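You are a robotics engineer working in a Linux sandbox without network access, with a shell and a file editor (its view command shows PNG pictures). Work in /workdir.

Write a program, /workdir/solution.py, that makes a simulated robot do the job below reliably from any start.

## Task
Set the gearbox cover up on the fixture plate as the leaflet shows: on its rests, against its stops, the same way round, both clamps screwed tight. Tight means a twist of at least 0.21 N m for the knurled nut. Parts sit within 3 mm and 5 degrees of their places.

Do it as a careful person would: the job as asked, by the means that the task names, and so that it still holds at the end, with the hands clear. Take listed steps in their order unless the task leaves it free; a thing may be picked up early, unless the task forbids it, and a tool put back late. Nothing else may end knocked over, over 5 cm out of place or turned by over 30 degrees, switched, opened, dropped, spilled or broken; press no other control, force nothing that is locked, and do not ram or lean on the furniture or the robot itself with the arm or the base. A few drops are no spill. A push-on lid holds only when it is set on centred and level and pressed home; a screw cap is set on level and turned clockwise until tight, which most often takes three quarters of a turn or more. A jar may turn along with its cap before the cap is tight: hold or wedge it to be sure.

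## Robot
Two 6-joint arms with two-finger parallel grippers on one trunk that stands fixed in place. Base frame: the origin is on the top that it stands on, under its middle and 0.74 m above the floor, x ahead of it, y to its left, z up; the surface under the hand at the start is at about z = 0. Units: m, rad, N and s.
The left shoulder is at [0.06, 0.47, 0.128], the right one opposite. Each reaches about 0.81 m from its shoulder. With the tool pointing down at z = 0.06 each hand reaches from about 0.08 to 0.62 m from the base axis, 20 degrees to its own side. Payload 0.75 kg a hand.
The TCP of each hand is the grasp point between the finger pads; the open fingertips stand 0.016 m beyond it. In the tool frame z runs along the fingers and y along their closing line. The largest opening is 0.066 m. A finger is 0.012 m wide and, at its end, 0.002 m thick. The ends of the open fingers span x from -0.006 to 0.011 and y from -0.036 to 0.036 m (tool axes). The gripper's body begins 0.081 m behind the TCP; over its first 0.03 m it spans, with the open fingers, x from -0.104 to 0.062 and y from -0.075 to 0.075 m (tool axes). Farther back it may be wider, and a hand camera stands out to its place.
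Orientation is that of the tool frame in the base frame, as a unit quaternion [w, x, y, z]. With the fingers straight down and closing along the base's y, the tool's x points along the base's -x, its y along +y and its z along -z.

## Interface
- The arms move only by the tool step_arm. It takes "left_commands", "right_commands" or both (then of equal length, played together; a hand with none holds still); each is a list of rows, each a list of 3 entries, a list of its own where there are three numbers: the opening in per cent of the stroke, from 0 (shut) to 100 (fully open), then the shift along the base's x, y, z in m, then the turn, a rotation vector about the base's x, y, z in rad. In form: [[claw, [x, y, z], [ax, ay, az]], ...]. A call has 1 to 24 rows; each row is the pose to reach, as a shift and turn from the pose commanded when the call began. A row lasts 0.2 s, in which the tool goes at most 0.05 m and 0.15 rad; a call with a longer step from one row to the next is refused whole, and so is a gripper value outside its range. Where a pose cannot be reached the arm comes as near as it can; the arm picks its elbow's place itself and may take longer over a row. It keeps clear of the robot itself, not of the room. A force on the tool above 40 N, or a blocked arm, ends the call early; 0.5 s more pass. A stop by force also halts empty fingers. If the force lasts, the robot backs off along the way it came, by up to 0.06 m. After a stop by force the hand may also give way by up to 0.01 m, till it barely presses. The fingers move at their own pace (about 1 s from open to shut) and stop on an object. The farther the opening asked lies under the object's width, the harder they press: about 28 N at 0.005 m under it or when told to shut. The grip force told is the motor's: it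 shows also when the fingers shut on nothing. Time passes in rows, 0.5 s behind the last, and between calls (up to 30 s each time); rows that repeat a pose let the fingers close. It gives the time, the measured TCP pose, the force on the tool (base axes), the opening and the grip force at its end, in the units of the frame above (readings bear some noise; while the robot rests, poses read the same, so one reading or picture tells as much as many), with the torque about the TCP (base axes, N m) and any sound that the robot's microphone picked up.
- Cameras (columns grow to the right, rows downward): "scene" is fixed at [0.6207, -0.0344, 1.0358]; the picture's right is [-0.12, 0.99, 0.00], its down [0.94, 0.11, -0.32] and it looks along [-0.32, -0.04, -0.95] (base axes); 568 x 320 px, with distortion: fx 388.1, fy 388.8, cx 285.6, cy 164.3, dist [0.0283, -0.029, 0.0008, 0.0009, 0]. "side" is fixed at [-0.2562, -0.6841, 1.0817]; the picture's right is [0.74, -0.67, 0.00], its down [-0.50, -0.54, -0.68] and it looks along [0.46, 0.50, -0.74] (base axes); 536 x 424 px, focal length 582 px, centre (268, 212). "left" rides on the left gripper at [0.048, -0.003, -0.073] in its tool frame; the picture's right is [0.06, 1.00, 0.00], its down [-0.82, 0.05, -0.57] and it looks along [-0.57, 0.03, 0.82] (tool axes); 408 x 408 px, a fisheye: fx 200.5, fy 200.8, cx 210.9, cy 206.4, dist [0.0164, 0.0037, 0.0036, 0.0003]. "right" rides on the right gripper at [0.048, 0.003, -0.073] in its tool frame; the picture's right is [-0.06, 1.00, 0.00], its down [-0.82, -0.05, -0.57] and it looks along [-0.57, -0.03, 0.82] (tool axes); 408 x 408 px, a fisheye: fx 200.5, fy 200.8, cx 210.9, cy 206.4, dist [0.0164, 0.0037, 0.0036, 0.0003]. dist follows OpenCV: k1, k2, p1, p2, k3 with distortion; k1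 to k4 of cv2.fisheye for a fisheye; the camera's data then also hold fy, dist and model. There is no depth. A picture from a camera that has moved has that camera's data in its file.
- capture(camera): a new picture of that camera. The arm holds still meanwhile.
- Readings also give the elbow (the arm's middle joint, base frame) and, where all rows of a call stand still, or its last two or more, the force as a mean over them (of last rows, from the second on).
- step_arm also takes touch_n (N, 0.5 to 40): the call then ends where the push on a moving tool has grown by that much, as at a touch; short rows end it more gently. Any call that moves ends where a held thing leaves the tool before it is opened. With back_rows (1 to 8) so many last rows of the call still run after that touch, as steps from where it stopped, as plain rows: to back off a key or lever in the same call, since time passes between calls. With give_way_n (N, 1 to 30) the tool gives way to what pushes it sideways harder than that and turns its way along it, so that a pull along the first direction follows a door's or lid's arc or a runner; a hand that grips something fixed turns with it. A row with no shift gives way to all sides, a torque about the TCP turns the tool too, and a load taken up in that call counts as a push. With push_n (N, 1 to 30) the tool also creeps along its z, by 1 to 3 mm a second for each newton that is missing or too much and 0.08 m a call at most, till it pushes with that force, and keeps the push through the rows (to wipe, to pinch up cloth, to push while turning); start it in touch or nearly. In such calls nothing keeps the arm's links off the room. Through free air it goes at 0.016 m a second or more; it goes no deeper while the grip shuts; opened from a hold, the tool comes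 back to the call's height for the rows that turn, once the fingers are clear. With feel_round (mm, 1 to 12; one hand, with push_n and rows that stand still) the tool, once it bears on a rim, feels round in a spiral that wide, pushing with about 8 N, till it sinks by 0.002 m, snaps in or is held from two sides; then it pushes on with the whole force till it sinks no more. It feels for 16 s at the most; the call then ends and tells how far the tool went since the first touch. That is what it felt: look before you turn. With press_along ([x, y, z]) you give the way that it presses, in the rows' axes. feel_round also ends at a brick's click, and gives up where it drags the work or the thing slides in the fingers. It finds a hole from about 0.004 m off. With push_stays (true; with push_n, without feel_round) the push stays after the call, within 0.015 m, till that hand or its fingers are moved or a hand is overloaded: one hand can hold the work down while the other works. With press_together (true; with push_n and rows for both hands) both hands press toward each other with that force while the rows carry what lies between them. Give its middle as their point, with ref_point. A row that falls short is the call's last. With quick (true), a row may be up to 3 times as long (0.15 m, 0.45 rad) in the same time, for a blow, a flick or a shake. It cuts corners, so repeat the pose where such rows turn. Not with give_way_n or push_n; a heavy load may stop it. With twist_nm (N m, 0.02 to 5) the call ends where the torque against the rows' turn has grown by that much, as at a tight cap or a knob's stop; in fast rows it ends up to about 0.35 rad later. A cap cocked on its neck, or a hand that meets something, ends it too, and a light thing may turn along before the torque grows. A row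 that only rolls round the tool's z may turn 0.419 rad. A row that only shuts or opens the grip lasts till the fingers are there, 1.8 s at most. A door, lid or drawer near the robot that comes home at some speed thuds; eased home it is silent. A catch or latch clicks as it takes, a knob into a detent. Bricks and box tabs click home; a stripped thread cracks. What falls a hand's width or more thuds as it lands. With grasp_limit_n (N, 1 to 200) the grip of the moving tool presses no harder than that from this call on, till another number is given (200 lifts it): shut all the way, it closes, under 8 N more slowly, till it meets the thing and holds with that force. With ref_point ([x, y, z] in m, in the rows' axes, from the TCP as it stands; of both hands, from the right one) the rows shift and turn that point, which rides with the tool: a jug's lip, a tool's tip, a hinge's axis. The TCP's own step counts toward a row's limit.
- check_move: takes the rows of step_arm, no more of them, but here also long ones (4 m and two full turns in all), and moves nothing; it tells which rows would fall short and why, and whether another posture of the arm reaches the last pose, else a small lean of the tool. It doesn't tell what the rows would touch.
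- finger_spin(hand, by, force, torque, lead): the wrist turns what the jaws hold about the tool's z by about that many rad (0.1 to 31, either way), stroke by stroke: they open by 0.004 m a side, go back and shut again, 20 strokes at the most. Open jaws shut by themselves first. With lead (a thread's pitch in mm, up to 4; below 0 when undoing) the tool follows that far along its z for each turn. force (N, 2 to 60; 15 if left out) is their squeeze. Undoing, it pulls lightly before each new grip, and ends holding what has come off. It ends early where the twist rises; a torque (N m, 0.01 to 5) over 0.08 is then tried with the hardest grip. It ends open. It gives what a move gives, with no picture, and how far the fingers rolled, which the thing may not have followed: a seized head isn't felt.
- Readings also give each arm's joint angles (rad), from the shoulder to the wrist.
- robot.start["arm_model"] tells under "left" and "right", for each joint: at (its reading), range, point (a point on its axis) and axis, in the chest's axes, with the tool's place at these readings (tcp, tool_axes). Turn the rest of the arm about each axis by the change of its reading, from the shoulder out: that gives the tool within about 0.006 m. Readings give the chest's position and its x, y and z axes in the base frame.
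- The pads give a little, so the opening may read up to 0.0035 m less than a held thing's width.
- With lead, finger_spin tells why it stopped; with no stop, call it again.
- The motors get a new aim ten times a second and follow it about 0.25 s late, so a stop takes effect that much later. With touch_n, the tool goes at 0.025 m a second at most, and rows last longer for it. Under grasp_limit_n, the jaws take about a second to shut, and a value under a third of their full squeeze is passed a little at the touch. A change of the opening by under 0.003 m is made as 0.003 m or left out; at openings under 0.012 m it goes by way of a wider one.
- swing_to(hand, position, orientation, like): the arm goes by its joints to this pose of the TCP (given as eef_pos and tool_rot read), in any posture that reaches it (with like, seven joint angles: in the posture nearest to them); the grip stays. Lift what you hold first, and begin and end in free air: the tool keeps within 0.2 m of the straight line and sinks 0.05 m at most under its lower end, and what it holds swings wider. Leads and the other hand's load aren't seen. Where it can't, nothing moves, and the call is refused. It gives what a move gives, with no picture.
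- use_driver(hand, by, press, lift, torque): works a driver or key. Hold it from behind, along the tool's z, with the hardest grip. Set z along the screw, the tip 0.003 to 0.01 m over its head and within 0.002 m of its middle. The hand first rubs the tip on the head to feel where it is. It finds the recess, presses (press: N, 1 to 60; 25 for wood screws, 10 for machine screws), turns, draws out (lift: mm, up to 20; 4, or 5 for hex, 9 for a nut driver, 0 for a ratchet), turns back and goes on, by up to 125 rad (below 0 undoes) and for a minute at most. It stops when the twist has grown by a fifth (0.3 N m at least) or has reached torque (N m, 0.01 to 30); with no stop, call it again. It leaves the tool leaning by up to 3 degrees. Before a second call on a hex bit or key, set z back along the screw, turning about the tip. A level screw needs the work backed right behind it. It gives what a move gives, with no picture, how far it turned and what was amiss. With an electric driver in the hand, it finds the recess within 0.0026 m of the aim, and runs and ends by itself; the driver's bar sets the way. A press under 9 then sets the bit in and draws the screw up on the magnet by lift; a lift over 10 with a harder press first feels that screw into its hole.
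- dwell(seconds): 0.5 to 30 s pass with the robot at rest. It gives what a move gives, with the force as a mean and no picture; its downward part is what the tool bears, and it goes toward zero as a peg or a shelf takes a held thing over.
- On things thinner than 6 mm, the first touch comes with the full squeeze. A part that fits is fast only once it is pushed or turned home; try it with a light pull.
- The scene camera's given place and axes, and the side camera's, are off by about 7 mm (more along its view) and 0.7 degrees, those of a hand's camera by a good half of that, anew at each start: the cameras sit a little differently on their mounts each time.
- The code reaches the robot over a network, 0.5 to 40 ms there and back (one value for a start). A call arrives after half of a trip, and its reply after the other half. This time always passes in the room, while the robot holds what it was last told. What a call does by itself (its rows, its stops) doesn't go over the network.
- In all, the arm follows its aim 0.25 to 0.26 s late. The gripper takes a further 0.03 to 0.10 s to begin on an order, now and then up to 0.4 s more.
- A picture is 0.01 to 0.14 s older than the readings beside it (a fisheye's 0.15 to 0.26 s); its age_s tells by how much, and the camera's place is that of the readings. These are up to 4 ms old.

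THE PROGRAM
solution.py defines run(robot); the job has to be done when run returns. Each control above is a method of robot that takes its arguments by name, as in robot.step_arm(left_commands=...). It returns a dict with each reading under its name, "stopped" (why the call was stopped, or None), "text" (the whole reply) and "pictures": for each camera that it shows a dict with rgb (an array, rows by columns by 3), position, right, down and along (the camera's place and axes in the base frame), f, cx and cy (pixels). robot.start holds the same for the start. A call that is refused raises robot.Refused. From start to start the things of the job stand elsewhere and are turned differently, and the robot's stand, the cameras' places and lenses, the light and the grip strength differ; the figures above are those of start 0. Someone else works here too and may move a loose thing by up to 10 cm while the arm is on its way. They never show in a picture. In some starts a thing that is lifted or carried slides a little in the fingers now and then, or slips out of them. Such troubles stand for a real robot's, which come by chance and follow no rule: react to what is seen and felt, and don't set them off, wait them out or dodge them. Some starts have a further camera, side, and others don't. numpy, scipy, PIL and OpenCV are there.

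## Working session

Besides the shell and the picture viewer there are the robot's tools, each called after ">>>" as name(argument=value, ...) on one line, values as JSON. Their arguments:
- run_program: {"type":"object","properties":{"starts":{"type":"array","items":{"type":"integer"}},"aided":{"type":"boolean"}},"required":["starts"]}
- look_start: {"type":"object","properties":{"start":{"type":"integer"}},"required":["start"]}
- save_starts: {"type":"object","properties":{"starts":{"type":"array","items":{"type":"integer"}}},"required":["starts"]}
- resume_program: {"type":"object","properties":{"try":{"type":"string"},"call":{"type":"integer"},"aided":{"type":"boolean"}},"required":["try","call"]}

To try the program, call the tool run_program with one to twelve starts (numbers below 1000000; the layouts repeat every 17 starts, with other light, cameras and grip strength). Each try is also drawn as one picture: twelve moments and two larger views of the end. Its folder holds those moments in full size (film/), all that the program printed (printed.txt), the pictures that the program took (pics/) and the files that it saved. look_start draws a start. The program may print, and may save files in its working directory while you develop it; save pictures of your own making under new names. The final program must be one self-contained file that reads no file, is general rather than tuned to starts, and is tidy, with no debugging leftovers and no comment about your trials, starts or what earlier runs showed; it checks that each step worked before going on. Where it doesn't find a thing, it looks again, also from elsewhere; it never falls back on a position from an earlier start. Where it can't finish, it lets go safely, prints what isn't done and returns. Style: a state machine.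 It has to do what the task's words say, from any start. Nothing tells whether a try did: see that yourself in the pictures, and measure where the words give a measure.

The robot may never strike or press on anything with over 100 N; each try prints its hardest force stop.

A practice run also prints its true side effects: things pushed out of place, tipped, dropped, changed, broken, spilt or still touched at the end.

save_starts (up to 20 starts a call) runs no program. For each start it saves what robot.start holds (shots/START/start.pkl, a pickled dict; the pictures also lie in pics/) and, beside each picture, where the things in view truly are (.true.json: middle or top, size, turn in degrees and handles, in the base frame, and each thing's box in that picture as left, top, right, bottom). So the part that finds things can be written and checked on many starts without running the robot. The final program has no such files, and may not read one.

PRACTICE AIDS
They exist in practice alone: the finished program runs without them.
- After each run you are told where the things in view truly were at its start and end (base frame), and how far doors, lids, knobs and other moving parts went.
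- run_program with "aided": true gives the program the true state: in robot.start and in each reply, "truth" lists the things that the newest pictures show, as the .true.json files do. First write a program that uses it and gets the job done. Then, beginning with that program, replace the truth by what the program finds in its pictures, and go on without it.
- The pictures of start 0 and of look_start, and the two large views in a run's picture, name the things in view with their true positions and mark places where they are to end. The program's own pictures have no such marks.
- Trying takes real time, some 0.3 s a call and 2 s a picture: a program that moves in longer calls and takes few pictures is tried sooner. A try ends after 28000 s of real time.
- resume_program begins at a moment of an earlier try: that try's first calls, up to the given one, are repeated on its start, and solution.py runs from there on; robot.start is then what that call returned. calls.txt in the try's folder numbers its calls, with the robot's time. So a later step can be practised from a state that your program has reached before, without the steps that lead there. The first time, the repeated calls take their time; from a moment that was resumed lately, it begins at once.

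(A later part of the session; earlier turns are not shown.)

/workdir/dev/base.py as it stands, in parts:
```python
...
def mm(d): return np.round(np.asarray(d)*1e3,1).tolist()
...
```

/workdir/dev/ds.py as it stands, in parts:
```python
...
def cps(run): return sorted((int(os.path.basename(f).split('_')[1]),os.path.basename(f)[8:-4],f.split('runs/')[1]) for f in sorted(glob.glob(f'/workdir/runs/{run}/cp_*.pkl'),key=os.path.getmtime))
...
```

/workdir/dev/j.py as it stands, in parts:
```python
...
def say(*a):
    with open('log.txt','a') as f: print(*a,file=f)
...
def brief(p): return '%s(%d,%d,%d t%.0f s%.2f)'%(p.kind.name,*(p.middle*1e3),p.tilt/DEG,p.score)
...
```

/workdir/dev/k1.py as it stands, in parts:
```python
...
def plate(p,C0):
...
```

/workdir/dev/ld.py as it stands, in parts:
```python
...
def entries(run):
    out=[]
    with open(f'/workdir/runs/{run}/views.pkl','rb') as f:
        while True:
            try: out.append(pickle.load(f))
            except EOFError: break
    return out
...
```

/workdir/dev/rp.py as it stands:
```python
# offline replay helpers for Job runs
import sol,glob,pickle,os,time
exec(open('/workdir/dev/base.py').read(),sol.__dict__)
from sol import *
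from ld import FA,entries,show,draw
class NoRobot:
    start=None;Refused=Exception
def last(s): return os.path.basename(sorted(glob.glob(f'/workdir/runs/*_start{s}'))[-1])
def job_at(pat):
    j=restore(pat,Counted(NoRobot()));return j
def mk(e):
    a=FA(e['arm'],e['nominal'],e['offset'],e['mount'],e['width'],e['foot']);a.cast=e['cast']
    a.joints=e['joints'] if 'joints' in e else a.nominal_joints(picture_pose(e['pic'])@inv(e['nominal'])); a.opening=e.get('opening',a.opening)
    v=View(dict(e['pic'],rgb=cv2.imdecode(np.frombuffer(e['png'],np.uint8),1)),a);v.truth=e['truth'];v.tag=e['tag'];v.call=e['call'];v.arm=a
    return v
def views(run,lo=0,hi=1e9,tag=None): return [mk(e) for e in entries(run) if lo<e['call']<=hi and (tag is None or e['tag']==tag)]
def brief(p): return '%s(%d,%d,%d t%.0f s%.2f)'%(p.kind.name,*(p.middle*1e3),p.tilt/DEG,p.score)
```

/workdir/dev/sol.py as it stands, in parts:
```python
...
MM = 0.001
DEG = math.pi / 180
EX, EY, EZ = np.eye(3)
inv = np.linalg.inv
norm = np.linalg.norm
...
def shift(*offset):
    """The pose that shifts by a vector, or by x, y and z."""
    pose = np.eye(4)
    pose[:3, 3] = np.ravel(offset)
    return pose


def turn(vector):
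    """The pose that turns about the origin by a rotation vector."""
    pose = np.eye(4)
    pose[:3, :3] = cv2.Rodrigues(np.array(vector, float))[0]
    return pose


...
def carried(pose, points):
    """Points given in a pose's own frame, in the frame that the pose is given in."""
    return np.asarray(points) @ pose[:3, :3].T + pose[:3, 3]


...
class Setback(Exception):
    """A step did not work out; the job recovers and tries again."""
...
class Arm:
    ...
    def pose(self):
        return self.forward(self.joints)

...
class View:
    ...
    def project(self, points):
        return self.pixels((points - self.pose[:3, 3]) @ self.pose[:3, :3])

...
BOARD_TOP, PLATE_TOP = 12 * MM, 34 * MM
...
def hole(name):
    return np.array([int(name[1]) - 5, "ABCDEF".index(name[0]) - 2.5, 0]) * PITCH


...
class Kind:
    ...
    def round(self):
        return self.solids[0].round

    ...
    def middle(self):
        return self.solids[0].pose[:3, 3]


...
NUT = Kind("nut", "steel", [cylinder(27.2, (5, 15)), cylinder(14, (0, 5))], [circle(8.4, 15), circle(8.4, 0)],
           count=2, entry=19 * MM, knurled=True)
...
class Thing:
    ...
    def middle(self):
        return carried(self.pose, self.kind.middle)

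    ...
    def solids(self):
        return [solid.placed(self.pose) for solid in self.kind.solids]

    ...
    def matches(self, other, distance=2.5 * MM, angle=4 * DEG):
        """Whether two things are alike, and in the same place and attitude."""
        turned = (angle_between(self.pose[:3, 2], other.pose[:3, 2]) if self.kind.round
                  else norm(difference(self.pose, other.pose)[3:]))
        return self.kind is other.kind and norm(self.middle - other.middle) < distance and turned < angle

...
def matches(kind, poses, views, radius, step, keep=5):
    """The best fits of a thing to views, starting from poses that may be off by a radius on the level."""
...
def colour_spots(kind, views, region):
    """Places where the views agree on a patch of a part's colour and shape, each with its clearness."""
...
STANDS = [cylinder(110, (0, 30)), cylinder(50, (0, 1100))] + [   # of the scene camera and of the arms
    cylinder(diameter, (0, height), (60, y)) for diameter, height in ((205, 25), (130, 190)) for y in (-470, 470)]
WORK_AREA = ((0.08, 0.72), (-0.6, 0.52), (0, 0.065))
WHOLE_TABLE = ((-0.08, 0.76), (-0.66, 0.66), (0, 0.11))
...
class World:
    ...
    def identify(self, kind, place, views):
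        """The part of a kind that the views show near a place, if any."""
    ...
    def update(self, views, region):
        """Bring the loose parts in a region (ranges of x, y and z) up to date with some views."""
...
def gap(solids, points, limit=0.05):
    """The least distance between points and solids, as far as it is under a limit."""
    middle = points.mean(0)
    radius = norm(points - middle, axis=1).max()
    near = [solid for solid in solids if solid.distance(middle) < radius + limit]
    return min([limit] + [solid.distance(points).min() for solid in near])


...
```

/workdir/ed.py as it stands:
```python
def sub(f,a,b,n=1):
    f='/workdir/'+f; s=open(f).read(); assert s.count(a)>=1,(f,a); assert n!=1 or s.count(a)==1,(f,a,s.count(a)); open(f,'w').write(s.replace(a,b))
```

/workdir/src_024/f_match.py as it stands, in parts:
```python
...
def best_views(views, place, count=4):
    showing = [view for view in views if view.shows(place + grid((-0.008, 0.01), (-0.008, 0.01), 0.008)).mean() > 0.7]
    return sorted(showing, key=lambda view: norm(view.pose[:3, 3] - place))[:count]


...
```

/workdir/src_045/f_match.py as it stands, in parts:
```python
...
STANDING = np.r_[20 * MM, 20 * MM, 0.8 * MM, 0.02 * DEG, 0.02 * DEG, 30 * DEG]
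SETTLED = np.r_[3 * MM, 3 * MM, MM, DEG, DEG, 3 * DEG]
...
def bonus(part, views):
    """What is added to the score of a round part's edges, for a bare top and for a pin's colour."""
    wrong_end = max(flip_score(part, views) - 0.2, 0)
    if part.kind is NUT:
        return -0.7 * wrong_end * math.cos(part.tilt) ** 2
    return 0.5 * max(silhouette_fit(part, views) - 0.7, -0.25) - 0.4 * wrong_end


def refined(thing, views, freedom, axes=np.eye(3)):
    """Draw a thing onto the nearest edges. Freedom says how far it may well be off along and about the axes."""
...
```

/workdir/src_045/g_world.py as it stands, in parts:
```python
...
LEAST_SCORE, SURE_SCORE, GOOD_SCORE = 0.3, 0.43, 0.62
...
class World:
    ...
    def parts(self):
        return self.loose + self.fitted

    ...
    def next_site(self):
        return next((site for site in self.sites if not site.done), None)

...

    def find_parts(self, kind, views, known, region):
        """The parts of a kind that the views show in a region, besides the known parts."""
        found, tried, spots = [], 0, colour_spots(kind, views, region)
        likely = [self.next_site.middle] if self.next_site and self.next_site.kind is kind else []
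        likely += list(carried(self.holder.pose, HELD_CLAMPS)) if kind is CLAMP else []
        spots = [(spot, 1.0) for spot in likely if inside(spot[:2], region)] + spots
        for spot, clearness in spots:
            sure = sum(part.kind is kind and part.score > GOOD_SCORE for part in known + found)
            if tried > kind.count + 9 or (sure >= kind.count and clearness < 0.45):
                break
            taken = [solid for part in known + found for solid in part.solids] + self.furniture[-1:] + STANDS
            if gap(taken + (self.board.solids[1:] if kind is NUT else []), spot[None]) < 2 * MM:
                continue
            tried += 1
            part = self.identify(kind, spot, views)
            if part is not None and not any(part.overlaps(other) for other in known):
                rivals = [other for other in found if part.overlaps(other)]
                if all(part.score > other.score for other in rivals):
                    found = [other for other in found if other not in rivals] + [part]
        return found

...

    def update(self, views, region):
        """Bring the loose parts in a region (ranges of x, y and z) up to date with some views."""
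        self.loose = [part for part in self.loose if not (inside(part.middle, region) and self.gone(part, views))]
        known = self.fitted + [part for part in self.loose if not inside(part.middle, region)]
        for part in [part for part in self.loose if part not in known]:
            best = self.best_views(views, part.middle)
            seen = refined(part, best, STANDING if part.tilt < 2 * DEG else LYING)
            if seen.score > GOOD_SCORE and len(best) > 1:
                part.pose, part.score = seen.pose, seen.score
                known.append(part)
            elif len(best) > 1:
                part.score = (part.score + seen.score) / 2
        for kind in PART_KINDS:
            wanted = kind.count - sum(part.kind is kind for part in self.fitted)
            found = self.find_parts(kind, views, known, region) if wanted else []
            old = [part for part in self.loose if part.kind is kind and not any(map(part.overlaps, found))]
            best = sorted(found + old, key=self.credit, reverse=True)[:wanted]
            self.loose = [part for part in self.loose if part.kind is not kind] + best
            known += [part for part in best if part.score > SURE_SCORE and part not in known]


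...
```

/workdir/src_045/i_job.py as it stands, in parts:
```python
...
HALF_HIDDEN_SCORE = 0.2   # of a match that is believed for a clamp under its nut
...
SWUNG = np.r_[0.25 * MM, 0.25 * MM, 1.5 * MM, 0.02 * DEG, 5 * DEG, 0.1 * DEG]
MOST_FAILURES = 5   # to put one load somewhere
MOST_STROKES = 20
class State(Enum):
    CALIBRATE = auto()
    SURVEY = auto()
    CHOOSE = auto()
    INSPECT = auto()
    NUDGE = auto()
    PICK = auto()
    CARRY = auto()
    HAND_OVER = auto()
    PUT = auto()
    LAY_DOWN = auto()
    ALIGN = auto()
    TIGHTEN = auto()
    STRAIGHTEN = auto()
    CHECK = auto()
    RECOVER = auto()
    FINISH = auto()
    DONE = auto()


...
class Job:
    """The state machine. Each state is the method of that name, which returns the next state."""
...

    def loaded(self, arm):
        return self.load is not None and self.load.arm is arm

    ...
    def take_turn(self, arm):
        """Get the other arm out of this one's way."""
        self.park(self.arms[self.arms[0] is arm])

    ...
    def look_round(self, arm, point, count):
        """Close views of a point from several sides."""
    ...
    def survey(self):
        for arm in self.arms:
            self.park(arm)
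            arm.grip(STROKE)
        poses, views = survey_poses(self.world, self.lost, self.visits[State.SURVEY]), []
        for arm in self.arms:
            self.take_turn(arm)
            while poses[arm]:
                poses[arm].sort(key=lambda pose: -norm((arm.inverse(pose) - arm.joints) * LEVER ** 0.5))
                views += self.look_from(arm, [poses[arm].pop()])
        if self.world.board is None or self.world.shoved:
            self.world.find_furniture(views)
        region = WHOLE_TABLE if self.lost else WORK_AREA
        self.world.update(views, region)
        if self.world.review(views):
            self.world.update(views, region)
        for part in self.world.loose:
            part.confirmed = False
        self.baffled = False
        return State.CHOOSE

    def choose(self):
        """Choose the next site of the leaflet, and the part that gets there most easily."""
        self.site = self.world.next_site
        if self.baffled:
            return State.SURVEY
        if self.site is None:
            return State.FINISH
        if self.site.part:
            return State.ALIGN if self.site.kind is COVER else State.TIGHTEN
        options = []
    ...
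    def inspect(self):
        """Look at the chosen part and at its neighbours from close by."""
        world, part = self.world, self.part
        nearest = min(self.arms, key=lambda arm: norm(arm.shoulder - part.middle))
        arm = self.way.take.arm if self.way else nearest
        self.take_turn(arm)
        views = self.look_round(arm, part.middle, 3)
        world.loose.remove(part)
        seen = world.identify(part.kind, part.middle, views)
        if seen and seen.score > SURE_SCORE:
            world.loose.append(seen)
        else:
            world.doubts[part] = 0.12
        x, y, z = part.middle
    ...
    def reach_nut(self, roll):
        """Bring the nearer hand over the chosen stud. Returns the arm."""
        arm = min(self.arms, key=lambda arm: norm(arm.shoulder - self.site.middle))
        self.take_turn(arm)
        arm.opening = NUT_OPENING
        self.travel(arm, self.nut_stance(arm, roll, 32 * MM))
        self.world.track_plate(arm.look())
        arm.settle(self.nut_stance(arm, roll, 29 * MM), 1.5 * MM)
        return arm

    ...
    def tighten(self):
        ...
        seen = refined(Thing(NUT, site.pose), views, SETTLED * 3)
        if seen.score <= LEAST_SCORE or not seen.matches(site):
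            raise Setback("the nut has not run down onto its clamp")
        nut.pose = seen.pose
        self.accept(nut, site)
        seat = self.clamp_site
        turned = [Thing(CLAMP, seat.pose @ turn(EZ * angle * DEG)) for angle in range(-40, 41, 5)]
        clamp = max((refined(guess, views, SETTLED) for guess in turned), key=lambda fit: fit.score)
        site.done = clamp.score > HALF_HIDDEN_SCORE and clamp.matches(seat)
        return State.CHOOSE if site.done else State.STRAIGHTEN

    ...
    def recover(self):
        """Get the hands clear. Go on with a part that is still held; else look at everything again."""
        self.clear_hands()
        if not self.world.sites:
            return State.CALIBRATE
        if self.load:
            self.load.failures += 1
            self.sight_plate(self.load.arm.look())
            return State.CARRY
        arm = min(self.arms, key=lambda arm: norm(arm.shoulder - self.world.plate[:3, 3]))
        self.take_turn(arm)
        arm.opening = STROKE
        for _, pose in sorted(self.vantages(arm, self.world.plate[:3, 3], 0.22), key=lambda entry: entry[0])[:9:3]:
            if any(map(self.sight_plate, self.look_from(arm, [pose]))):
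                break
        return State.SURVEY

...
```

```bash
cd /workdir && grep -E "^#|sought|in hand" runs/048_start144/log.txt | cut -c1-170; cat > dev/t97.py <<'EOF'
from ds import *
run='048_start144'
V=views(run,tag='SURVEY'); print(len(V))
f=[c for c in cps(run) if c[1]=='CHOOSE'][0][2]; j=job_at(f); w=j.world
known=w.fitted; true=np.array([.297,-.066,.042])
for region in (WORK_AREA,WHOLE_TABLE):
    spots=colour_spots(NUT,V,region)
    taken=[s for p in known for s in p.solids]+w.furniture[-1:]+STANDS+w.board.solids[1:]
    n=0
    for k,(s,c) in enumerate(spots):
        skip=gap(taken,s[None])<2*MM; n+=not skip
        near=norm((s-true)[:2])<.025
        if near or (n<14 and not skip): print(k,n,mm(s),'%.2f'%c,'skip' if skip else '','<<<' if near else '')
    print()
EOF
cd dev && python t97.py
```

```text
#0 CALIBRATE 4s cpu t=1793 
#48 SURVEY 15s cpu t=1890 nut(301,-66,44 t0 s0.33)
#92 CHOOSE 7s cpu t=1890 nut at B7 <- nut(301,-66,44 t0 s0.33) None
#92 INSPECT 15s cpu t=1926 nut at B7 <- nut(301,-66,44 t0 s0.70) None 
#100 NUDGE 89s cpu t=1969 
#108 INSPECT 13s cpu t=1984 nut at B7 <- nut(286,-46,44 t0 s0.80) R0>R0 site 0.3 
    #128 in hand [0.2, -0.2, 7.5] change [0.1, -0.2, 0.0, -0.0, -0.0, 0.0] 
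#115 PICK 0s cpu t=2011 
#129 CARRY 0s cpu t=2011 nut at B7 <- nut(286,-46,44 t0 s0.80) R0>R0 site 0.0
    #132 in hand [0.2, -0.2, 7.6] change [0.0, -0.0, 0.1, -0.0, 0.0, -0.0] 
    #141 in hand [-0.7, -0.3, 7.6] change [-0.9, -0.1, -0.0, -0.0, 0.0, -0.0] 
#129 PUT 2s cpu t=2030 
    #146 sought 0.62 [-0.3, -0.0, 0.0] tilt 0.0 
#144 CHECK 0s cpu t=2032 
#146 CHOOSE 0s cpu t=2032 nut at B7 <- nut(309,-90,93 t0 s0.62) R0>R0 site 0.0
#146 TIGHTEN 1s cpu t=2174 
#229 CHOOSE 0s cpu t=2174 
#229 FINISH 0s cpu t=2179 
18
0 1 [570.0, -204.0, 58.0] 0.55  
2 2 [482.0, -600.0, 58.0] 0.54  
3 3 [682.0, -438.0, 58.0] 0.52  
4 4 [696.0, -440.0, 46.0] 0.49  
5 5 [228.0, 308.0, 10.0] 0.48  
6 6 [302.0, -66.0, 46.0] 0.47  <<<
9 7 [230.0, -386.0, 10.0] 0.46  
10 8 [550.0, 448.0, 58.0] 0.46  
11 9 [532.0, 298.0, 10.0] 0.46  
12 10 [220.0, 10.0, 10.0] 0.45  
13 11 [156.0, 422.0, 22.0] 0.45  
14 12 [410.0, -332.0, 22.0] 0.45  
15 13 [276.0, -386.0, 10.0] 0.44  

0 1 [466.0, 498.0, 94.0] 0.65  
1 2 [442.0, 374.0, 94.0] 0.63  
2 3 [196.0, 132.0, 106.0] 0.61  
3 4 [532.0, 426.0, 106.0] 0.59  
4 5 [94.0, 38.0, 106.0] 0.58  
5 6 [94.0, -362.0, 94.0] 0.57  
6 7 [570.0, -204.0, 58.0] 0.55  
7 8 [450.0, 336.0, 106.0] 0.55  
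10 9 [202.0, 98.0, 82.0] 0.54  
11 10 [422.0, 494.0, 106.0] 0.53  
12 11 [682.0, -438.0, 58.0] 0.52  
13 12 [546.0, -258.0, 106.0] 0.52  
14 13 [222.0, 324.0, 82.0] 0.52  
35 33 [302.0, -66.0, 46.0] 0.47  <<<
```

```bash
cd /workdir && nproc && grep -n "WHOLE_TABLE\|WORK_AREA" src/*.py | cut -c1-150 && cat > dev/t98.py <<'EOF'
import sys, json
from ds import *
from multiprocessing import Pool
run='048_start144'; E=entries(run)
cal={e['arm']:e for e in E if e['tag']=='SURVEY'}
f=[c for c in cps(run) if c[1]=='CHOOSE'][0][2]
P=sorted(glob.glob('/workdir/runs/046_start144/pics/*.png'),key=lambda p:int(os.path.basename(p).split('_')[0]))
P=[p for p in P if 833<=int(os.path.basename(p).split('_')[0])<=2700]
num=lambda p:int(os.path.basename(p).split('_')[0])
starts=[i for i in range(len(P)-1) if 'left' in P[i] and 'right' in P[i+1] and num(P[i+1])==num(P[i])+1]
groups=[P[a+2:b] for a,b in zip(starts,starts[1:]+[len(P)])]
def view(p):
    c=json.load(open(p[:-4]+'.json')); name='left' if 'left' in p else 'right'
    e={k:v for k,v in cal[name].items() if k!='joints'}
    e['pic']={k:np.array(v) if isinstance(v,list) else v for k,v in c.items()}; e['png']=open(p,'rb').read()
    return mk(e)
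def one(k):
    cv2.setNumThreads(1)
    V=[view(p) for p in groups[k][:26]]; out=[]
    for variant in sys.argv[1:]:
        w=job_at(f).world; w.loose=[]; w.doubts={}; x,y=w.plate[:2,3]; t=time.process_time()
        low=WHOLE_TABLE[:2]+((0,.065),); high=WHOLE_TABLE[:2]+((0,.11),); over=((x-.14,x+.14),(y-.14,y+.14),(0,.11)); overlow=over[:2]+((0,.065),)
        for r in dict(old=[high],low=[low],both=[low,over],over=[over],overlow=[overlow])[variant]: w.update(V,r)
        ok=any(norm((p.middle-[.301,-.066,0])[:2])<.01 for p in w.loose)
        out.append((ok,'%s %-32s %2.0fs'%('OK' if ok else '--',' '.join(map(brief,w.loose)),time.process_time()-t)))
    return out
if __name__=='__main__':
    R=Pool(os.cpu_count()).map(one,range(len(groups)),1)
    for k,r in enumerate(R): print(k,len(groups[k]),' | '.join(s for _,s in r))
    print(dict(zip(sys.argv[1:],np.sum([[ok for ok,_ in r] for r in R],axis=0).tolist())),'of',len(R))
EOF
cd dev && OMP_NUM_THREADS=1 OPENBLAS_NUM_THREADS=1 timeout 570 python t98.py old both
```

```text
2
src/g_world.py:8:WORK_AREA = ((0.08, 0.72), (-0.6, 0.52), (0, 0.065))
src/g_world.py:9:WHOLE_TABLE = ((-0.08, 0.76), (-0.66, 0.66), (0, 0.11))
src/g_world.py:314:    cells = grid(*WHOLE_TABLE[:2], 25 * MM, BOARD_TOP).reshape(-1, 3)
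src/i_job.py:291:        region = WHOLE_TABLE if self.lost else WORK_AREA
src/i_job.py:336:        world.update(views, ((x - 0.12, x + 0.12), (y - 0.12, y + 0.12), (0, max(WORK_AREA[2][1], z + 0.01))))
0 17 --                                  10s | --                                  15s
1 27 --                                  12s | --                                  16s
2 30 --                                  10s | --                                  13s
3 27 --                                   9s | -- nut(474,-318,33 t80 s0.34)       14s
4 27 --                                  11s | -- nut(418,88,48 t56 s0.32)         14s
5 27 --                                  11s | OK nut(300,-66,44 t0 s0.38)         16s
6 27 --                                  10s | --                                  13s
7 27 --                                  11s | OK nut(301,-66,46 t145 s0.32)       13s
8 27 --                                  11s | OK nut(302,-68,46 t146 s0.38)       14s
9 27 --                                  12s | -- nut(348,-54,81 t132 s0.40)       12s
10 27 --                                  10s | -- nut(-89,-580,14 t47 s0.31)       11s
11 27 --                                  10s | -- nut(265,-128,47 t85 s0.34)       14s
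12 33 --                                  11s | -- nut(425,-151,47 t90 s0.37)       15s
13 30 -- nut(539,-98,26 t54 s0.30)        11s | -- nut(470,48,25 t92 s0.35)         12s
14 33 -- nut(206,-664,13 t93 s0.31)       11s | OK nut(301,-67,43 t0 s0.47)         14s
15 32 --                                  10s | OK nut(298,-66,46 t31 s0.47)        10s
16 27 --                                  10s | -- nut(573,-657,13 t132 s0.30)      15s
17 27 --                                  11s | -- nut(265,48,47 t94 s0.33)         15s
18 30 --                                  12s | OK nut(299,-65,43 t0 s0.41)         16s
19 27 --                                  10s | -- nut(356,-8,82 t60 s0.43)         12s
20 27 --                                  11s | -- nut(370,-90,81 t94 s0.31)        16s
21 27 --                                  12s | --                                  17s
22 27 --                                  11s | OK nut(298,-65,47 t132 s0.42)       15s
23 30 -- nut(236,-663,13 t95 s0.35)       11s | OK nut(303,-67,46 t23 s0.57)        14s
24 27 --                                  10s | --                                  14s
25 27 -- nut(472,-109,25 t89 s0.30)       10s | -- nut(468,2,25 t98 s0.30)          11s
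{'old': 0, 'both': 8} of 26
```

```bash
cd /workdir && md5sum solution.py solution_045.bak && diff -r src src_045 && sed -n '/def vantages/,/def lift/p' src/i_job.py && grep -n "def look_round" -A22 src/i_job.py | head -30; grep -n "^PLATE = \|^PLATE_TOP\|^def hole" -A2 src/*.py | cut -c1-170; sed -n '/^def leaflet_sites/,/^def /p' src/i_job.py | head -20
```

```text
e55a5dfe76db8ac9d6ed86018c65e613  solution.py
50d1ed6da54b57c85062ea85266e66a5  solution_045.bak
    def vantages(self, arm, point, distance):
        """Tool poses for a look at a point, with the cost of each."""
        solids, found = self.world.obstacles(arm), []
        for yaw, pitch in itertools.product(np.arange(-180, 180, 20) * DEG, (0, -15 * DEG, 15 * DEG)):
            pose = vantage(arm, lowered(yaw, pitch), point, distance)
            if arm.strain(pose) < 1.2 and hand_gap(solids, pose, finger_points(STROKE)) > 12 * MM:
                found.append((arm.strain(pose) + abs(pitch), pose))
        return found

    def look_round(self, arm, point, count):
        """Close views of a point from several sides."""
        arm.opening = STROKE
        for distance in (0.14, 0.17, 0.21, 0.26):
            found = self.vantages(arm, point, distance)
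            if len(found) >= 4:
                break
        found.sort(key=lambda entry: entry[0] + 0.3 * norm(difference(arm.pose, entry[1])[3:]))
        chosen = spread(found, lambda one, other: min(1.4, norm(one[1][:3, 0] - other[1][:3, 0])) - one[0], count)
        return [view for _, pose in chosen for view in self.look_from(arm, [pose])] or [arm.look()]

    def measure_load(self):
        """Check that the load is still held, and find how it sits in the fingers. Returns the view.

        One view hardly tells a shift along the pads from a slide downward. Fingers that have shut
        farther since the last look speak for the first, all else for the second.
        """
        load = self.load
        if not load.held:
            raise Setback(f"the {load.kind.name} is no longer in the fingers")
        view, part = load.arm.look(), load.part
        across = unit(view.tool[:3, 1] * [1, 1, 0])
        axes = np.column_stack([np.cross(across, EZ), across, EZ])
        pinch = carried(view.tool, PINCH)
        shifted = [(shift(axes[:, 0] * slide * MM), SHIFTED) for slide in (0, 2.5, -2.5, 5, -5)]
        slid = [(shift(-EZ * slide * MM), SLID) for slide in (0, 3, 6, 9)]
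        guesses = shifted + slid if abs(load.arm.width - load.width) > 0.5 * MM else slid + shifted
        if load.width and load.kind not in PINS:
            guesses += [(shift(pinch + EZ * rise * MM) @ turn(across * swing * DEG) @ shift(-pinch), SWUNG)
                        for swing in sorted(range(-80, 81, 10), key=abs) for rise in (0, 3, 6)]
        seen = None
        for change, freedom in guesses:
            fit = refined(Thing(load.kind, change @ part.pose), [view], freedom, axes)
            seen = fit if seen is None or fit.score > seen.score + 0.12 else seen
        seen = squared(seen, [view])
        load.shows = seen.score > LEAST_SCORE
        if load.shows:
            load.grasp, load.width = Grasp(inv(seen.pose) @ view.tool, load.grasp.width), load.arm.width
        elif not load.kind.round:   # the small round parts may be hidden by the fingers
            raise Setback(f"the {load.kind.name} does not show in the fingers")
        return view

    def lift(self, arm, height):
186:    def look_round(self, arm, point, count):
187-        """Close views of a point from several sides."""
188-        arm.opening = STROKE
189-        for distance in (0.14, 0.17, 0.21, 0.26):
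190-            found = self.vantages(arm, point, distance)
191-            if len(found) >= 4:
192-                break
193-        found.sort(key=lambda entry: entry[0] + 0.3 * norm(difference(arm.pose, entry[1])[3:]))
194-        chosen = spread(found, lambda one, other: min(1.4, norm(one[1][:3, 0] - other[1][:3, 0])) - one[0], count)
195-        return [view for _, pose in chosen for view in self.look_from(arm, [pose])] or [arm.look()]
196-
197-    def measure_load(self):
198-        """Check that the load is still held, and find how it sits in the fingers. Returns the view.
199-
200-        One view hardly tells a shift along the pads from a slide downward. Fingers that have shut
201-        farther since the last look speak for the first, all else for the second.
202-        """
203-        load = self.load
204-        if not load.held:
205-            raise Setback(f"the {load.kind.name} is no longer in the fingers")
206-        view, part = load.arm.look(), load.part
207-        across = unit(view.tool[:3, 1] * [1, 1, 0])
208-        axes = np.column_stack([np.cross(across, EZ), across, EZ])
src/d_plate.py:14:def hole(name):
src/d_plate.py-15-    return np.array([int(name[1]) - 5, "ABCDEF".index(name[0]) - 2.5, 0]) * PITCH
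src/d_plate.py-16-
--
src/d_plate.py:49:def hole_lattice(view, near):
src/d_plate.py-50-    """A pose on the lattice of holes around a point, and the lattice points that show a hole."""
src/d_plate.py-51-    ground = grid((near[0] - 0.22, near[0] + 0.22), (near[1] - 0.22, near[1] + 0.22), MM, PLATE_TOP)
--
src/e_parts.py:60:PLATE = Kind("plate", "grey", [box((-122, 122), (-84, 84), (-22, 0))]
src/e_parts.py-61-             + [cylinder(7, (0, STUD_LENGTH / MM), hole(name)[:2] / MM) for name in STUD_HOLES])
src/e_parts.py-62-
def leaflet_sites(plate):
    """The sites in the order in which the leaflet fills them."""
    def at_holes(kind, names, height=0.0):
        return [Site(kind, plate @ shift(hole(name) + height * EZ), name=f"{kind.name} at {name}") for name in names]

    return (at_holes(REST, REST_HOLES) + at_holes(STOP, STOP_HOLES)
            + [Site(COVER, plate @ shift(*COVER_SEAT, REST_HEIGHT), name="cover")]
            + at_holes(CLAMP, STUD_HOLES) + at_holes(NUT, STUD_HOLES, CLAMP_HEIGHT))


def stop_misfit(cover, site):
```

```bash
cd /workdir && python - <<'EOF'
from ed import sub
f='src/g_world.py'
sub(f,"WHOLE_TABLE = ((-0.08, 0.76), (-0.66, 0.66), (0, 0.11))","WHOLE_TABLE = ((-0.08, 0.76), (-0.66, 0.66), (0, 0.065))")
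sub(f,"    def update(self, views, region):\n","    def update(self, views, region, least_score=LEAST_SCORE):\n")
sub(f,"""            found = self.find_parts(kind, views, known, region) if wanted else []
""","""            found = self.find_parts(kind, views, known, region) if wanted else []
            found = [part for part in found if part.score > least_score]
""")
f='src/i_job.py'
sub(f,"""MOST_FAILURES = 5 ""","""NOOKS = ("B2", "B5", "B8", "F5")   # holes near which a dropped part may hide between the fitted ones
MOST_FAILURES = 5 """)
sub(f,"""            self.world.update(views, region)
        for part in self.world.loose:
            part.confirmed = False
        self.baffled = False
        return State.CHOOSE
""","""            self.world.update(views, region)
        for part in self.world.loose:
            part.confirmed = False
        self.baffled = False
        return State.SEARCH_PLATE if self.lost else State.CHOOSE

    def search_plate(self):
        \"\"\"Look closely for a part that has fallen onto the fixture.\"\"\"
        world, views = self.world, []
        for point in sorted((carried(world.plate, hole(name)) for name in NOOKS), key=lambda point: point[1]):
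            arm = self.nearest_arm(point)
            self.take_turn(arm)
            views += self.look_round(arm, point, 3)
        x, y = world.plate[:2, 3]
        world.update(views, ((x - 0.14, x + 0.14), (y - 0.14, y + 0.14), (0, 0.11)), SURE_SCORE)
        return State.CHOOSE
""")
sub(f,"    SURVEY = auto()\n","    SURVEY = auto()\n    SEARCH_PLATE = auto()\n")
sub(f,"    def loaded(self, arm):\n","""    def nearest_arm(self, point):
        return min(self.arms, key=lambda arm: norm(arm.shoulder - point))

    def loaded(self, arm):
""")
sub(f,"""        nearest = min(self.arms, key=lambda arm: norm(arm.shoulder - part.middle))
        arm = self.way.take.arm if self.way else nearest
""","""        arm = self.way.take.arm if self.way else self.nearest_arm(part.middle)
""")
sub(f,"arm = min(self.arms, key=lambda arm: norm(arm.shoulder - self.site.middle))","arm = self.nearest_arm(self.site.middle)")
sub(f,"arm = min(self.arms, key=lambda arm: norm(arm.shoulder - self.world.plate[:3, 3]))","arm = self.nearest_arm(self.world.plate[:3, 3])")
sub(f,"""        site.done = clamp.score > HALF_HIDDEN_SCORE and clamp.matches(seat)
""","""        skew = (3 + 0.3 * self.visits[State.STRAIGHTEN]) * DEG
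        site.done = clamp.score > HALF_HIDDEN_SCORE and clamp.matches(seat, angle=skew)
""")
EOF
cat > dev/pre2.txt <<'EOF'
_sp=Job.search_plate
def _search(s):
    r=_sp(s); say('SEARCHED',' '.join(map(brief,s.world.loose)))
    if s.visits[State.SEARCH_PLATE]<2:
        s.world.loose=[]; raise Setback('again')
    return r
Job.search_plate=_search
_c2=Job.calibrate
def _calib2(s):
    r=_c2(s); s.lost=True; return r
Job.calibrate=_calib2
EOF
./mk.sh "UNTIL=lambda j:j.setbacks>=5" "RESUME=None" "$(cat dev/pre.txt)" "$(cat dev/pre2.txt)"; sed -n '/^class State/,/^MOST_VISITS/p' src/i_job.py | tr '\n' ' '; grep -n "nearest_arm\|arm.shoulder -" src/i_job.py
```

```text
class State(Enum):     CALIBRATE = auto()     SURVEY = auto()     SEARCH_PLATE = auto()     CHOOSE = auto()     INSPECT = auto()     NUDGE = auto()     PICK = auto()     CARRY = auto()     HAND_OVER = auto()     PUT = auto()     LAY_DOWN = auto()     ALIGN = auto()     TIGHTEN = auto()     STRAIGHTEN = auto()     CHECK = auto()     RECOVER = auto()     FINISH = auto()     DONE = auto()   # How often a state may come round before the job is given up. MOST_VISITS = dict.fromkeys(State, 90) | {State.RECOVER: 30, State.NUDGE: 12, State.STRAIGHTEN: 5} 143:    def nearest_arm(self, point):
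144:        return min(self.arms, key=lambda arm: norm(arm.shoulder - point))
309:            arm = self.nearest_arm(point)
341:        arm = self.way.take.arm if self.way else self.nearest_arm(part.middle)
582:        arm = self.nearest_arm(self.site.middle)
687:        arm = self.nearest_arm(self.world.plate[:3, 3])
```

>>> resume_program(try="046_start144", call=773, aided=true)

```text
start 144: the program ran to its end; ended at 2557 s after 399 calls; force stops 0; side effects: none; picture: runs/049_start144/film.png
truly, at the start (base frame, m): fixture plate middle [0.342, -0.04, 0.054], turned -90.0 degrees; rest button middle [0.37, 0.185, 0.025], turned -76.0 degrees; rest button middle [0.343, 0.233, 0.025], turned -68.0 degrees; rest button middle [0.459, 0.299, 0.025], turned -159.0 degrees; stop post middle [0.479, 0.077, 0.033], turned -36.0 degrees; stop post middle [0.398, 0.28, 0.033], turned 103.0 degrees; stop post middle [0.333, 0.17, 0.033], turned 23.0 degrees; cast gearbox cover middle [0.472, 0.19, 0.025], turned 93.0 degrees; heel clamp middle [0.43, -0.23, 0.041], turned -90.0 degrees; heel clamp middle [0.43, -0.31, 0.041], turned -90.0 degrees; knurled nut middle [0.351, -0.264, 0.02], turned 149.0 degrees; knurled nut middle [0.406, -0.4, 0.012], turned -65.0 degrees; measuring fixture kit board middle [0.372, -0.04, 0.012], turned -90.0 degrees; clamp holder middle [0.432, -0.27, 0.036], turned -90.0 degrees; red banana plug middle [0.252, 0.345, 0.006], turned -90.0 degrees; leaflet middle [0.639, 0.0, 0.133], turned -90.0 degrees
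truly, at the end (base frame, m): fixture plate middle [0.342, -0.04, 0.054], turned -90.0 degrees; stop post middle [0.38, -0.09, 0.045], turned 35.0 degrees; stop post middle [0.38, 0.01, 0.045], turned 103.0 degrees; stop post middle [0.355, 0.035, 0.045], turned 11.0 degrees; cast gearbox cover middle [0.343, -0.039, 0.063], turned -90.0 degrees; heel clamp middle [0.303, -0.09, 0.055], turned -86.0 degrees; heel clamp middle [0.304, 0.011, 0.055], turned -90.0 degrees; knurled nut middle [0.305, 0.01, 0.083], turned 80.0 degrees; knurled nut middle [0.297, -0.066, 0.042], turned 9.0 degrees; measuring fixture kit board middle [0.372, -0.04, 0.012], turned -90.0 degrees; black banana plug middle [0.252, -0.425, 0.006], turned -90.0 degrees; black banana plug middle [0.252, -0.465, 0.006], turned -90.0 degrees; green banana plug middle [0.252, -0.51, 0.006], turned -90.0 degrees; green banana plug middle [0.252, -0.55, 0.006], turned -90.0 degrees; black test lead middle [0.406, -0.445, 0.003]; clamp holder middle [0.432, -0.27, 0.036], turned -90.0 degrees
CALIBRATE: the left camera saw the plate too seldom
CALIBRATE: the left camera saw the plate too seldom
CALIBRATE: the left camera saw the plate too seldom
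SEARCH_PLATE: again
CHOOSE: no nut is in sight
```

```bash
cd /workdir && d=$(ls -d runs/*_start144 | tail -1); echo $d; grep -E "^#|SEARCHED|draw_up" $d/log.txt | cut -c1-130
```

```text
runs/049_start144
#0 CALIBRATE SETBACK 2s cpu t=1796 
#48 RECOVER 0s cpu t=1796 
#48 CALIBRATE SETBACK 2s cpu t=1897 
#99 RECOVER 0s cpu t=1897 
#99 CALIBRATE SETBACK 2s cpu t=1997 
#150 RECOVER 0s cpu t=1997 
#150 CALIBRATE 3s cpu t=2098 
#201 SURVEY 17s cpu t=2260 nut(618,451,13 t93 s0.37)
SEARCHED nut(618,451,13 t93 s0.37)
#270 SEARCH_PLATE SETBACK 10s cpu t=2337 
#300 RECOVER 0s cpu t=2356 
#304 SURVEY 13s cpu t=2491 
SEARCHED 
#369 SEARCH_PLATE 11s cpu t=2557 
#397 CHOOSE SETBACK 0s cpu t=2557 
```

```bash
cd /workdir && cat > dev/t99.py <<'EOF'
from ds import *
run='049_start144'
C=[c for c in cps(run) if c[1]=='SEARCH_PLATE']
for c,_,f in C:
    V=views(run,c,c+45,tag='SEARCH_PLATE'); j=job_at(f); w=j.world; x,y=w.plate[:2,3]
    print(len(V),mm(w.plate[:3,3]),[mm(v.pose[:3,3]) for v in V][:12])
    true=carried(w.plate,carried(inv(shift(.342,-.04,PLATE_TOP)@turn(-EZ*math.pi/2)),np.array([.297,-.066,.042])))
    spots=colour_spots(NUT,V,((x-.14,x+.14),(y-.14,y+.14),(0,.11)))
    taken=[s for p in w.fitted for s in p.solids]; n=0
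    for k,(s,cl) in enumerate(spots):
        skip=gap(taken,s[None])<2*MM; n+=not skip; near=norm((s-true)[:2])<.02
        if near or n<8: print('  ',k,n,mm(s),'%.2f'%cl,'skip' if skip else '','<<<' if near else '')
    B=w.best_views(V,true); p=w.identify(NUT,true,V)
    print('true',mm(true),'views',[v.call for v in B],p and brief(p))
    r=refined(Thing(NUT,shift(true-NUT.middle*[0,0,1])),B,STANDING); print(brief(r),'bonus',bonus(r,B),[round(refined(r,[v],SETTLED).score,2) for v in B])
    ims=[]
    for v in B:
        u=v.project(r.middle[None])[0].astype(int); im=np.pad(v.gray,60)[u[1]:u[1]+120,u[0]:u[0]+120]; ims.append(cv2.resize(np.clip(im*(255/max(im.max(),1e-3)),0,255).astype('u1'),(240,240)))
    cv2.imwrite(f'/workdir/v/n{c}.png',np.hstack(ims))
EOF
cd dev && python t99.py; cd ..; sed -n 60,68p src/f_match.py; sed -n 20,59p src/f_match.py; sed -n 97,104p src/f_match.py
```

```text
12 [344.9, -39.1, 34.0] [[294.4, -170.7, 158.7], [320.4, -203.4, 135.4], [258.6, -189.9, 138.9], [432.7, -43.1, 174.7], [431.2, -34.9, 160.2], [460.7, -63.3, 164.5], [379.7, -43.3, 184.9], [289.3, -108.8, 190.4], [299.6, 32.6, 189.3], [235.4, 54.8, 184.4], [339.3, 99.9, 185.7], [299.6, -34.7, 187.6]]
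   0 1 [482.9, -135.1, 10.0] 0.61  
   1 2 [440.9, -125.1, 106.0] 0.56  
   2 3 [446.9, -151.1, 82.0] 0.55  
   3 4 [306.9, 10.9, 94.0] 0.55  
   4 5 [228.9, 80.9, 82.0] 0.50  
   5 6 [218.9, -29.1, 10.0] 0.49  
   6 7 [218.9, 10.9, 10.0] 0.49  
   31 25 [298.9, -67.1, 46.0] 0.34  <<<
true [299.8, -65.1, 42.0] views [300, 288, 278, 286] nut(299,-65,44 t0 s0.52)
nut(299,-65,42 t0 s0.51) bonus -0.0 [np.float64(0.9), np.float64(0.63), np.float64(0.11), np.float64(0.55)]
12 [344.9, -39.2, 34.0] [[292.9, -171.3, 162.6], [319.0, -204.0, 136.4], [258.3, -190.2, 138.7], [430.8, -44.1, 176.1], [431.8, -33.0, 166.4], [462.1, -63.6, 164.3], [379.7, -44.2, 183.6], [289.7, -108.9, 190.0], [300.1, 31.7, 190.8], [237.7, 58.4, 183.7], [339.4, 101.1, 184.2], [298.1, -36.4, 185.0]]
   0 1 [482.9, -133.2, 10.0] 0.60  
   1 2 [306.9, 10.8, 94.0] 0.55  
   2 3 [438.9, -127.2, 106.0] 0.55  
   3 4 [446.9, -153.2, 82.0] 0.54  
   4 5 [218.9, -25.2, 10.0] 0.50  
   5 6 [218.9, 10.8, 10.0] 0.50  
   6 7 [400.9, -159.2, 106.0] 0.49  
   23 18 [298.9, -65.2, 46.0] 0.35  <<<
true [299.9, -65.2, 42.0] views [397, 385, 375, 383] nut(299,-65,44 t0 s0.50)
nut(299,-65,42 t0 s0.49) bonus -0.0 [np.float64(0.9), np.float64(0.57), np.float64(0.13), np.float64(0.5)]
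def outlines(thing, views, solids=None):
    near = [view for view in views if unit(thing.middle - view.pose[:3, 3]) @ view.pose[:3, 2] > 0.1]
    return [outline for outline in (Outline(thing, view, solids) for view in near) if len(outline.pixels) >= 8]


def edge_scores(lines, shifts):
    return sum(line.support(shifts) for line in lines) / sum(len(line.pixels) / line.share ** 0.5 for line in lines)


        edges = [solid.edges(eye, kind.spacing) for solid in solids or kind.solids + kind.marks]
        points, tangents = map(np.vstack, zip(*edges))
        sharp = np.ones(len(points), bool)   # ribs tell a direction, but no place
        if kind.knurled and not solids:
            ribs = kind.solids[0].wall(eye, 3 * MM)
            points, tangents = np.vstack([points, ribs]), np.vstack([tangents, 0 * ribs + EZ])
            sharp = np.r_[sharp, np.zeros(len(ribs), bool)]
        sight = points + SIGHT_STEPS * unit(eye - points)
        bare = np.min([solid.distance(sight).min(0) for solid in kind.solids], axis=0) > -0.3 * MM
        points, tangents = carried(thing.pose, points[bare]), tangents[bare] @ thing.pose[:3, :3].T
        shown = view.shows(points) if bare.any() else bare[bare]
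        self.share = shown.sum() / max(1, len(shown))
        points, tangents, self.sharp = points[shown], tangents[shown], sharp[bare][shown]
        self.pixels = view.project(points)
        # How the pixels move with a shift of the thing, and with a turn about its middle.
        self.slide = (view.project(points[:, None] + MM * np.eye(3)) - self.pixels[:, None]) / MM
        self.normals = unit((tangents[:, None] @ self.slide)[:, 0, ::-1] * [1, -1])
        push = (self.slide @ self.normals[..., None])[..., 0]
        self.slopes = np.hstack([push, np.cross(points - thing.middle, push)])

    def support(self, shifts):
        """For each shift of the thing, the sum over the points of how clearly an edge runs there."""
        xx, xy, yy = np.moveaxis(sample(self.view.edges, self.pixels + np.tensordot(shifts, self.slide, (1, 1))), -1, 0)
        x, y = self.normals.T
        return (((xx - yy) * (x * x - y * y) + 4 * xy * x * y) / (xx + yy + 0.025 ** 2)).sum(1)

    def offsets(self, reach):
        """How far along its normal the nearest clear edge lies from each point, and its weight."""
        steps = np.arange(-4.5, 4.6, 0.5)
        tones = sample(self.view.tone, self.pixels[:, None] + steps[:, None] * self.normals[:, None])
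        change = norm(tones[:, 3:] - tones[:, :-3], axis=2) / sample(self.view.level, self.pixels)[:, None]
        steps = steps[:-3] + 0.75
        before, peak, after = change[:, :-2], change[:, 1:-1], change[:, 2:]
        merit = ((peak >= before) & (peak >= after)) * peak / (peak + 0.1) * np.exp(-0.5 * (steps[1:-1] / reach) ** 2)
        best = np.arange(len(merit)), merit.argmax(1)
        fraction = (after - before)[best] / (2 * (2 * peak - before - after)[best] + 1e-6)
        weights = merit[best] ** 2 * self.sharp * min(1.0, 25 / (self.sharp.sum() + 1e-6))
        return steps[1:-1][best[1]] + 0.5 * np.clip(fraction, -0.5, 0.5), weights


def bonus(part, views):
    """What is added to the score of a round part's edges, for a bare top and for a pin's colour."""
    wrong_end = max(flip_score(part, views) - 0.2, 0)
    if part.kind is NUT:
        return -0.7 * wrong_end * math.cos(part.tilt) ** 2
    return 0.5 * max(silhouette_fit(part, views) - 0.7, -0.25) - 0.4 * wrong_end
```

```bash
cd /workdir && python - <<'EOF'
from ed import sub
f='src/g_world.py'
sub(f,"    def update(self, views, region, least_score=LEAST_SCORE):\n","    def update(self, views, region):\n")
sub(f,"""            found = self.find_parts(kind, views, known, region) if wanted else []
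            found = [part for part in found if part.score > least_score]
""","""            found = self.find_parts(kind, views, known, region, kind.count + 10) if wanted else []
""")
sub(f,'''    def find_parts(self, kind, views, known, region):
        """The parts of a kind that the views show in a region, besides the known parts."""
''','''    def find_parts(self, kind, views, known, region, most_spots):
        """The parts of a kind that the views show at the likeliest spots of a region, besides the known parts."""
''')
sub(f,"            if tried > kind.count + 9 or (","            if tried >= most_spots or (")
f='src/i_job.py'
sub(f,"return State.SEARCH_PLATE if self.lost else State.CHOOSE","return State.SEARCH_PLATE if self.lost and self.world.next_site else State.CHOOSE")
sub(f,'''        """Look closely for a part that has fallen onto the fixture."""''','''        """Look closely for the part that is needed next, in case it has fallen onto the fixture."""''')
sub(f,"""        world.update(views, ((x - 0.14, x + 0.14), (y - 0.14, y + 0.14), (0, 0.11)), SURE_SCORE)
""","""        region = ((x - 0.14, x + 0.14), (y - 0.14, y + 0.14), (0, 0.11))
        found = world.find_parts(world.next_site.kind, views, world.parts, region, 50)
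        world.loose += [part for part in found if part.score > SURE_SCORE]
""")
EOF
python build.py - && cat > dev/t100.py <<'EOF'
from ds import *
run='049_start144'
for c,_,f in [c for c in cps(run) if c[1]=='SEARCH_PLATE']:
    V=views(run,c,c+45,tag='SEARCH_PLATE'); w=job_at(f).world; x,y=w.plate[:2,3]; t=time.process_time()
    print([brief(p) for p in w.find_parts(NUT,V,w.parts,((x-.14,x+.14),(y-.14,y+.14),(0,.11)),50)],'%.0f s'%(time.process_time()-t))
EOF
cd dev && python t100.py; cd ..; ./mk.sh "UNTIL=lambda j:j.setbacks>=9" "RESUME=None" "$(cat dev/pre.txt)" "$(cat dev/pre2.txt)"; grep -n "def parts" -A3 src/g_world.py
```

```text
['nut(299,-65,44 t0 s0.52)'] 31 s
['nut(299,-65,44 t0 s0.50)'] 31 s
47:    def parts(self):
48-        return self.loose + self.fitted
49-
50-    @property
```

>>> resume_program(try="046_start144", call=773, aided=true)

```text
start 144: the program ran to its end; ended at 2812 s after 505 calls; force stops 0; side effects: none; picture: runs/050_start144/film.png
truly, at the start (base frame, m): fixture plate middle [0.342, -0.04, 0.054], turned -90.0 degrees; rest button middle [0.37, 0.185, 0.025], turned -76.0 degrees; rest button middle [0.343, 0.233, 0.025], turned -68.0 degrees; rest button middle [0.459, 0.299, 0.025], turned -159.0 degrees; stop post middle [0.479, 0.077, 0.033], turned -36.0 degrees; stop post middle [0.398, 0.28, 0.033], turned 103.0 degrees; stop post middle [0.333, 0.17, 0.033], turned 23.0 degrees; cast gearbox cover middle [0.472, 0.19, 0.025], turned 93.0 degrees; heel clamp middle [0.43, -0.23, 0.041], turned -90.0 degrees; heel clamp middle [0.43, -0.31, 0.041], turned -90.0 degrees; knurled nut middle [0.351, -0.264, 0.02], turned 149.0 degrees; knurled nut middle [0.406, -0.4, 0.012], turned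 -65.0 degrees; measuring fixture kit board middle [0.372, -0.04, 0.012], turned -90.0 degrees; clamp holder middle [0.432, -0.27, 0.036], turned -90.0 degrees; red banana plug middle [0.252, 0.345, 0.006], turned -90.0 degrees; leaflet middle [0.639, 0.0, 0.133], turned -90.0 degrees
truly, at the end (base frame, m): fixture plate middle [0.342, -0.04, 0.054], turned -90.0 degrees; stop post middle [0.38, -0.09, 0.045], turned 35.0 degrees; stop post middle [0.38, 0.01, 0.045], turned 103.0 degrees; stop post middle [0.355, 0.035, 0.045], turned 11.0 degrees; cast gearbox cover middle [0.342, -0.039, 0.063], turned -90.0 degrees; heel clamp middle [0.303, -0.09, 0.055], turned -90.0 degrees; heel clamp middle [0.303, 0.011, 0.055], turned -90.0 degrees; knurled nut middle [0.305, 0.01, 0.083], turned 80.0 degrees; knurled nut middle [0.305, -0.09, 0.083], turned -24.0 degrees; red banana plug middle [0.252, 0.345, 0.006], turned -90.0 degrees; red banana plug middle [0.252, 0.385, 0.006], turned -90.0 degrees; yellow banana plug middle [0.252, 0.43, 0.006], turned -90.0 degrees; black banana plug middle [0.252, -0.425, 0.006], turned -90.0 degrees; yellow banana plug middle [0.252, 0.47, 0.006], turned -90.0 degrees; black banana plug middle [0.252, -0.465, 0.006], turned -90.0 degrees; green banana plug middle [0.252, -0.51, 0.006], turned -90.0 degrees
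CALIBRATE: the left camera saw the plate too seldom
CALIBRATE: the right camera saw the plate too seldom
SEARCH_PLATE: again
STRAIGHTEN: the clamp at B7 is not square
```

```bash
cd /workdir && d=$(ls -d runs/*_start144 | tail -1); echo $d; grep -E "^#|SEARCHED|draw_up" $d/log.txt | grep -v "CALIB\|RECOVER" | cut -c1-120
```

```text
runs/050_start144
#125 SURVEY 18s cpu t=2094 
SEARCHED nut(300,-65,43 t0 s0.56)
#189 SEARCH_PLATE SETBACK 34s cpu t=2177 
#223 SURVEY 13s cpu t=2349 
SEARCHED nut(299,-66,44 t0 s0.43)
#286 SEARCH_PLATE 34s cpu t=2421 
#315 CHOOSE 7s cpu t=2421 nut at B7 <- nut(299,-66,44 t0 s0.43) None
#315 INSPECT 15s cpu t=2475 nut at B7 <- nut(300,-66,44 t0 s0.71) None 
#324 NUDGE 90s cpu t=2516 
#331 INSPECT 11s cpu t=2531 nut at B7 <- nut(284,-45,44 t0 s0.83) R0>R0 site 0.6 
#338 PICK 0s cpu t=2556 
#352 CARRY 0s cpu t=2556 nut at B7 <- nut(284,-45,44 t0 s0.83) R0>R0 site 0.0
#352 PUT 2s cpu t=2575 
#366 CHECK 0s cpu t=2576 
#368 INSPECT 8s cpu t=2586 nut at B7 <- nut(307,-90,93 t0 s0.69) R0>R0 site 0.0 
#374 CHOOSE 0s cpu t=2586 nut at B7 <- nut(307,-90,93 t0 s0.69) R0>R0 site 0.0
    #448 draw_up 0.33 q6 -2.24 w25.0 grip 32
#374 TIGHTEN 1s cpu t=2733 
#455 STRAIGHTEN 0s cpu t=2765 
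    #496 draw_up 0.36 q6 -2.09 w25.0 grip 33
#475 TIGHTEN 1s cpu t=2807 
#502 CHOOSE 0s cpu t=2807 
#502 FINISH 0s cpu t=2812 
```

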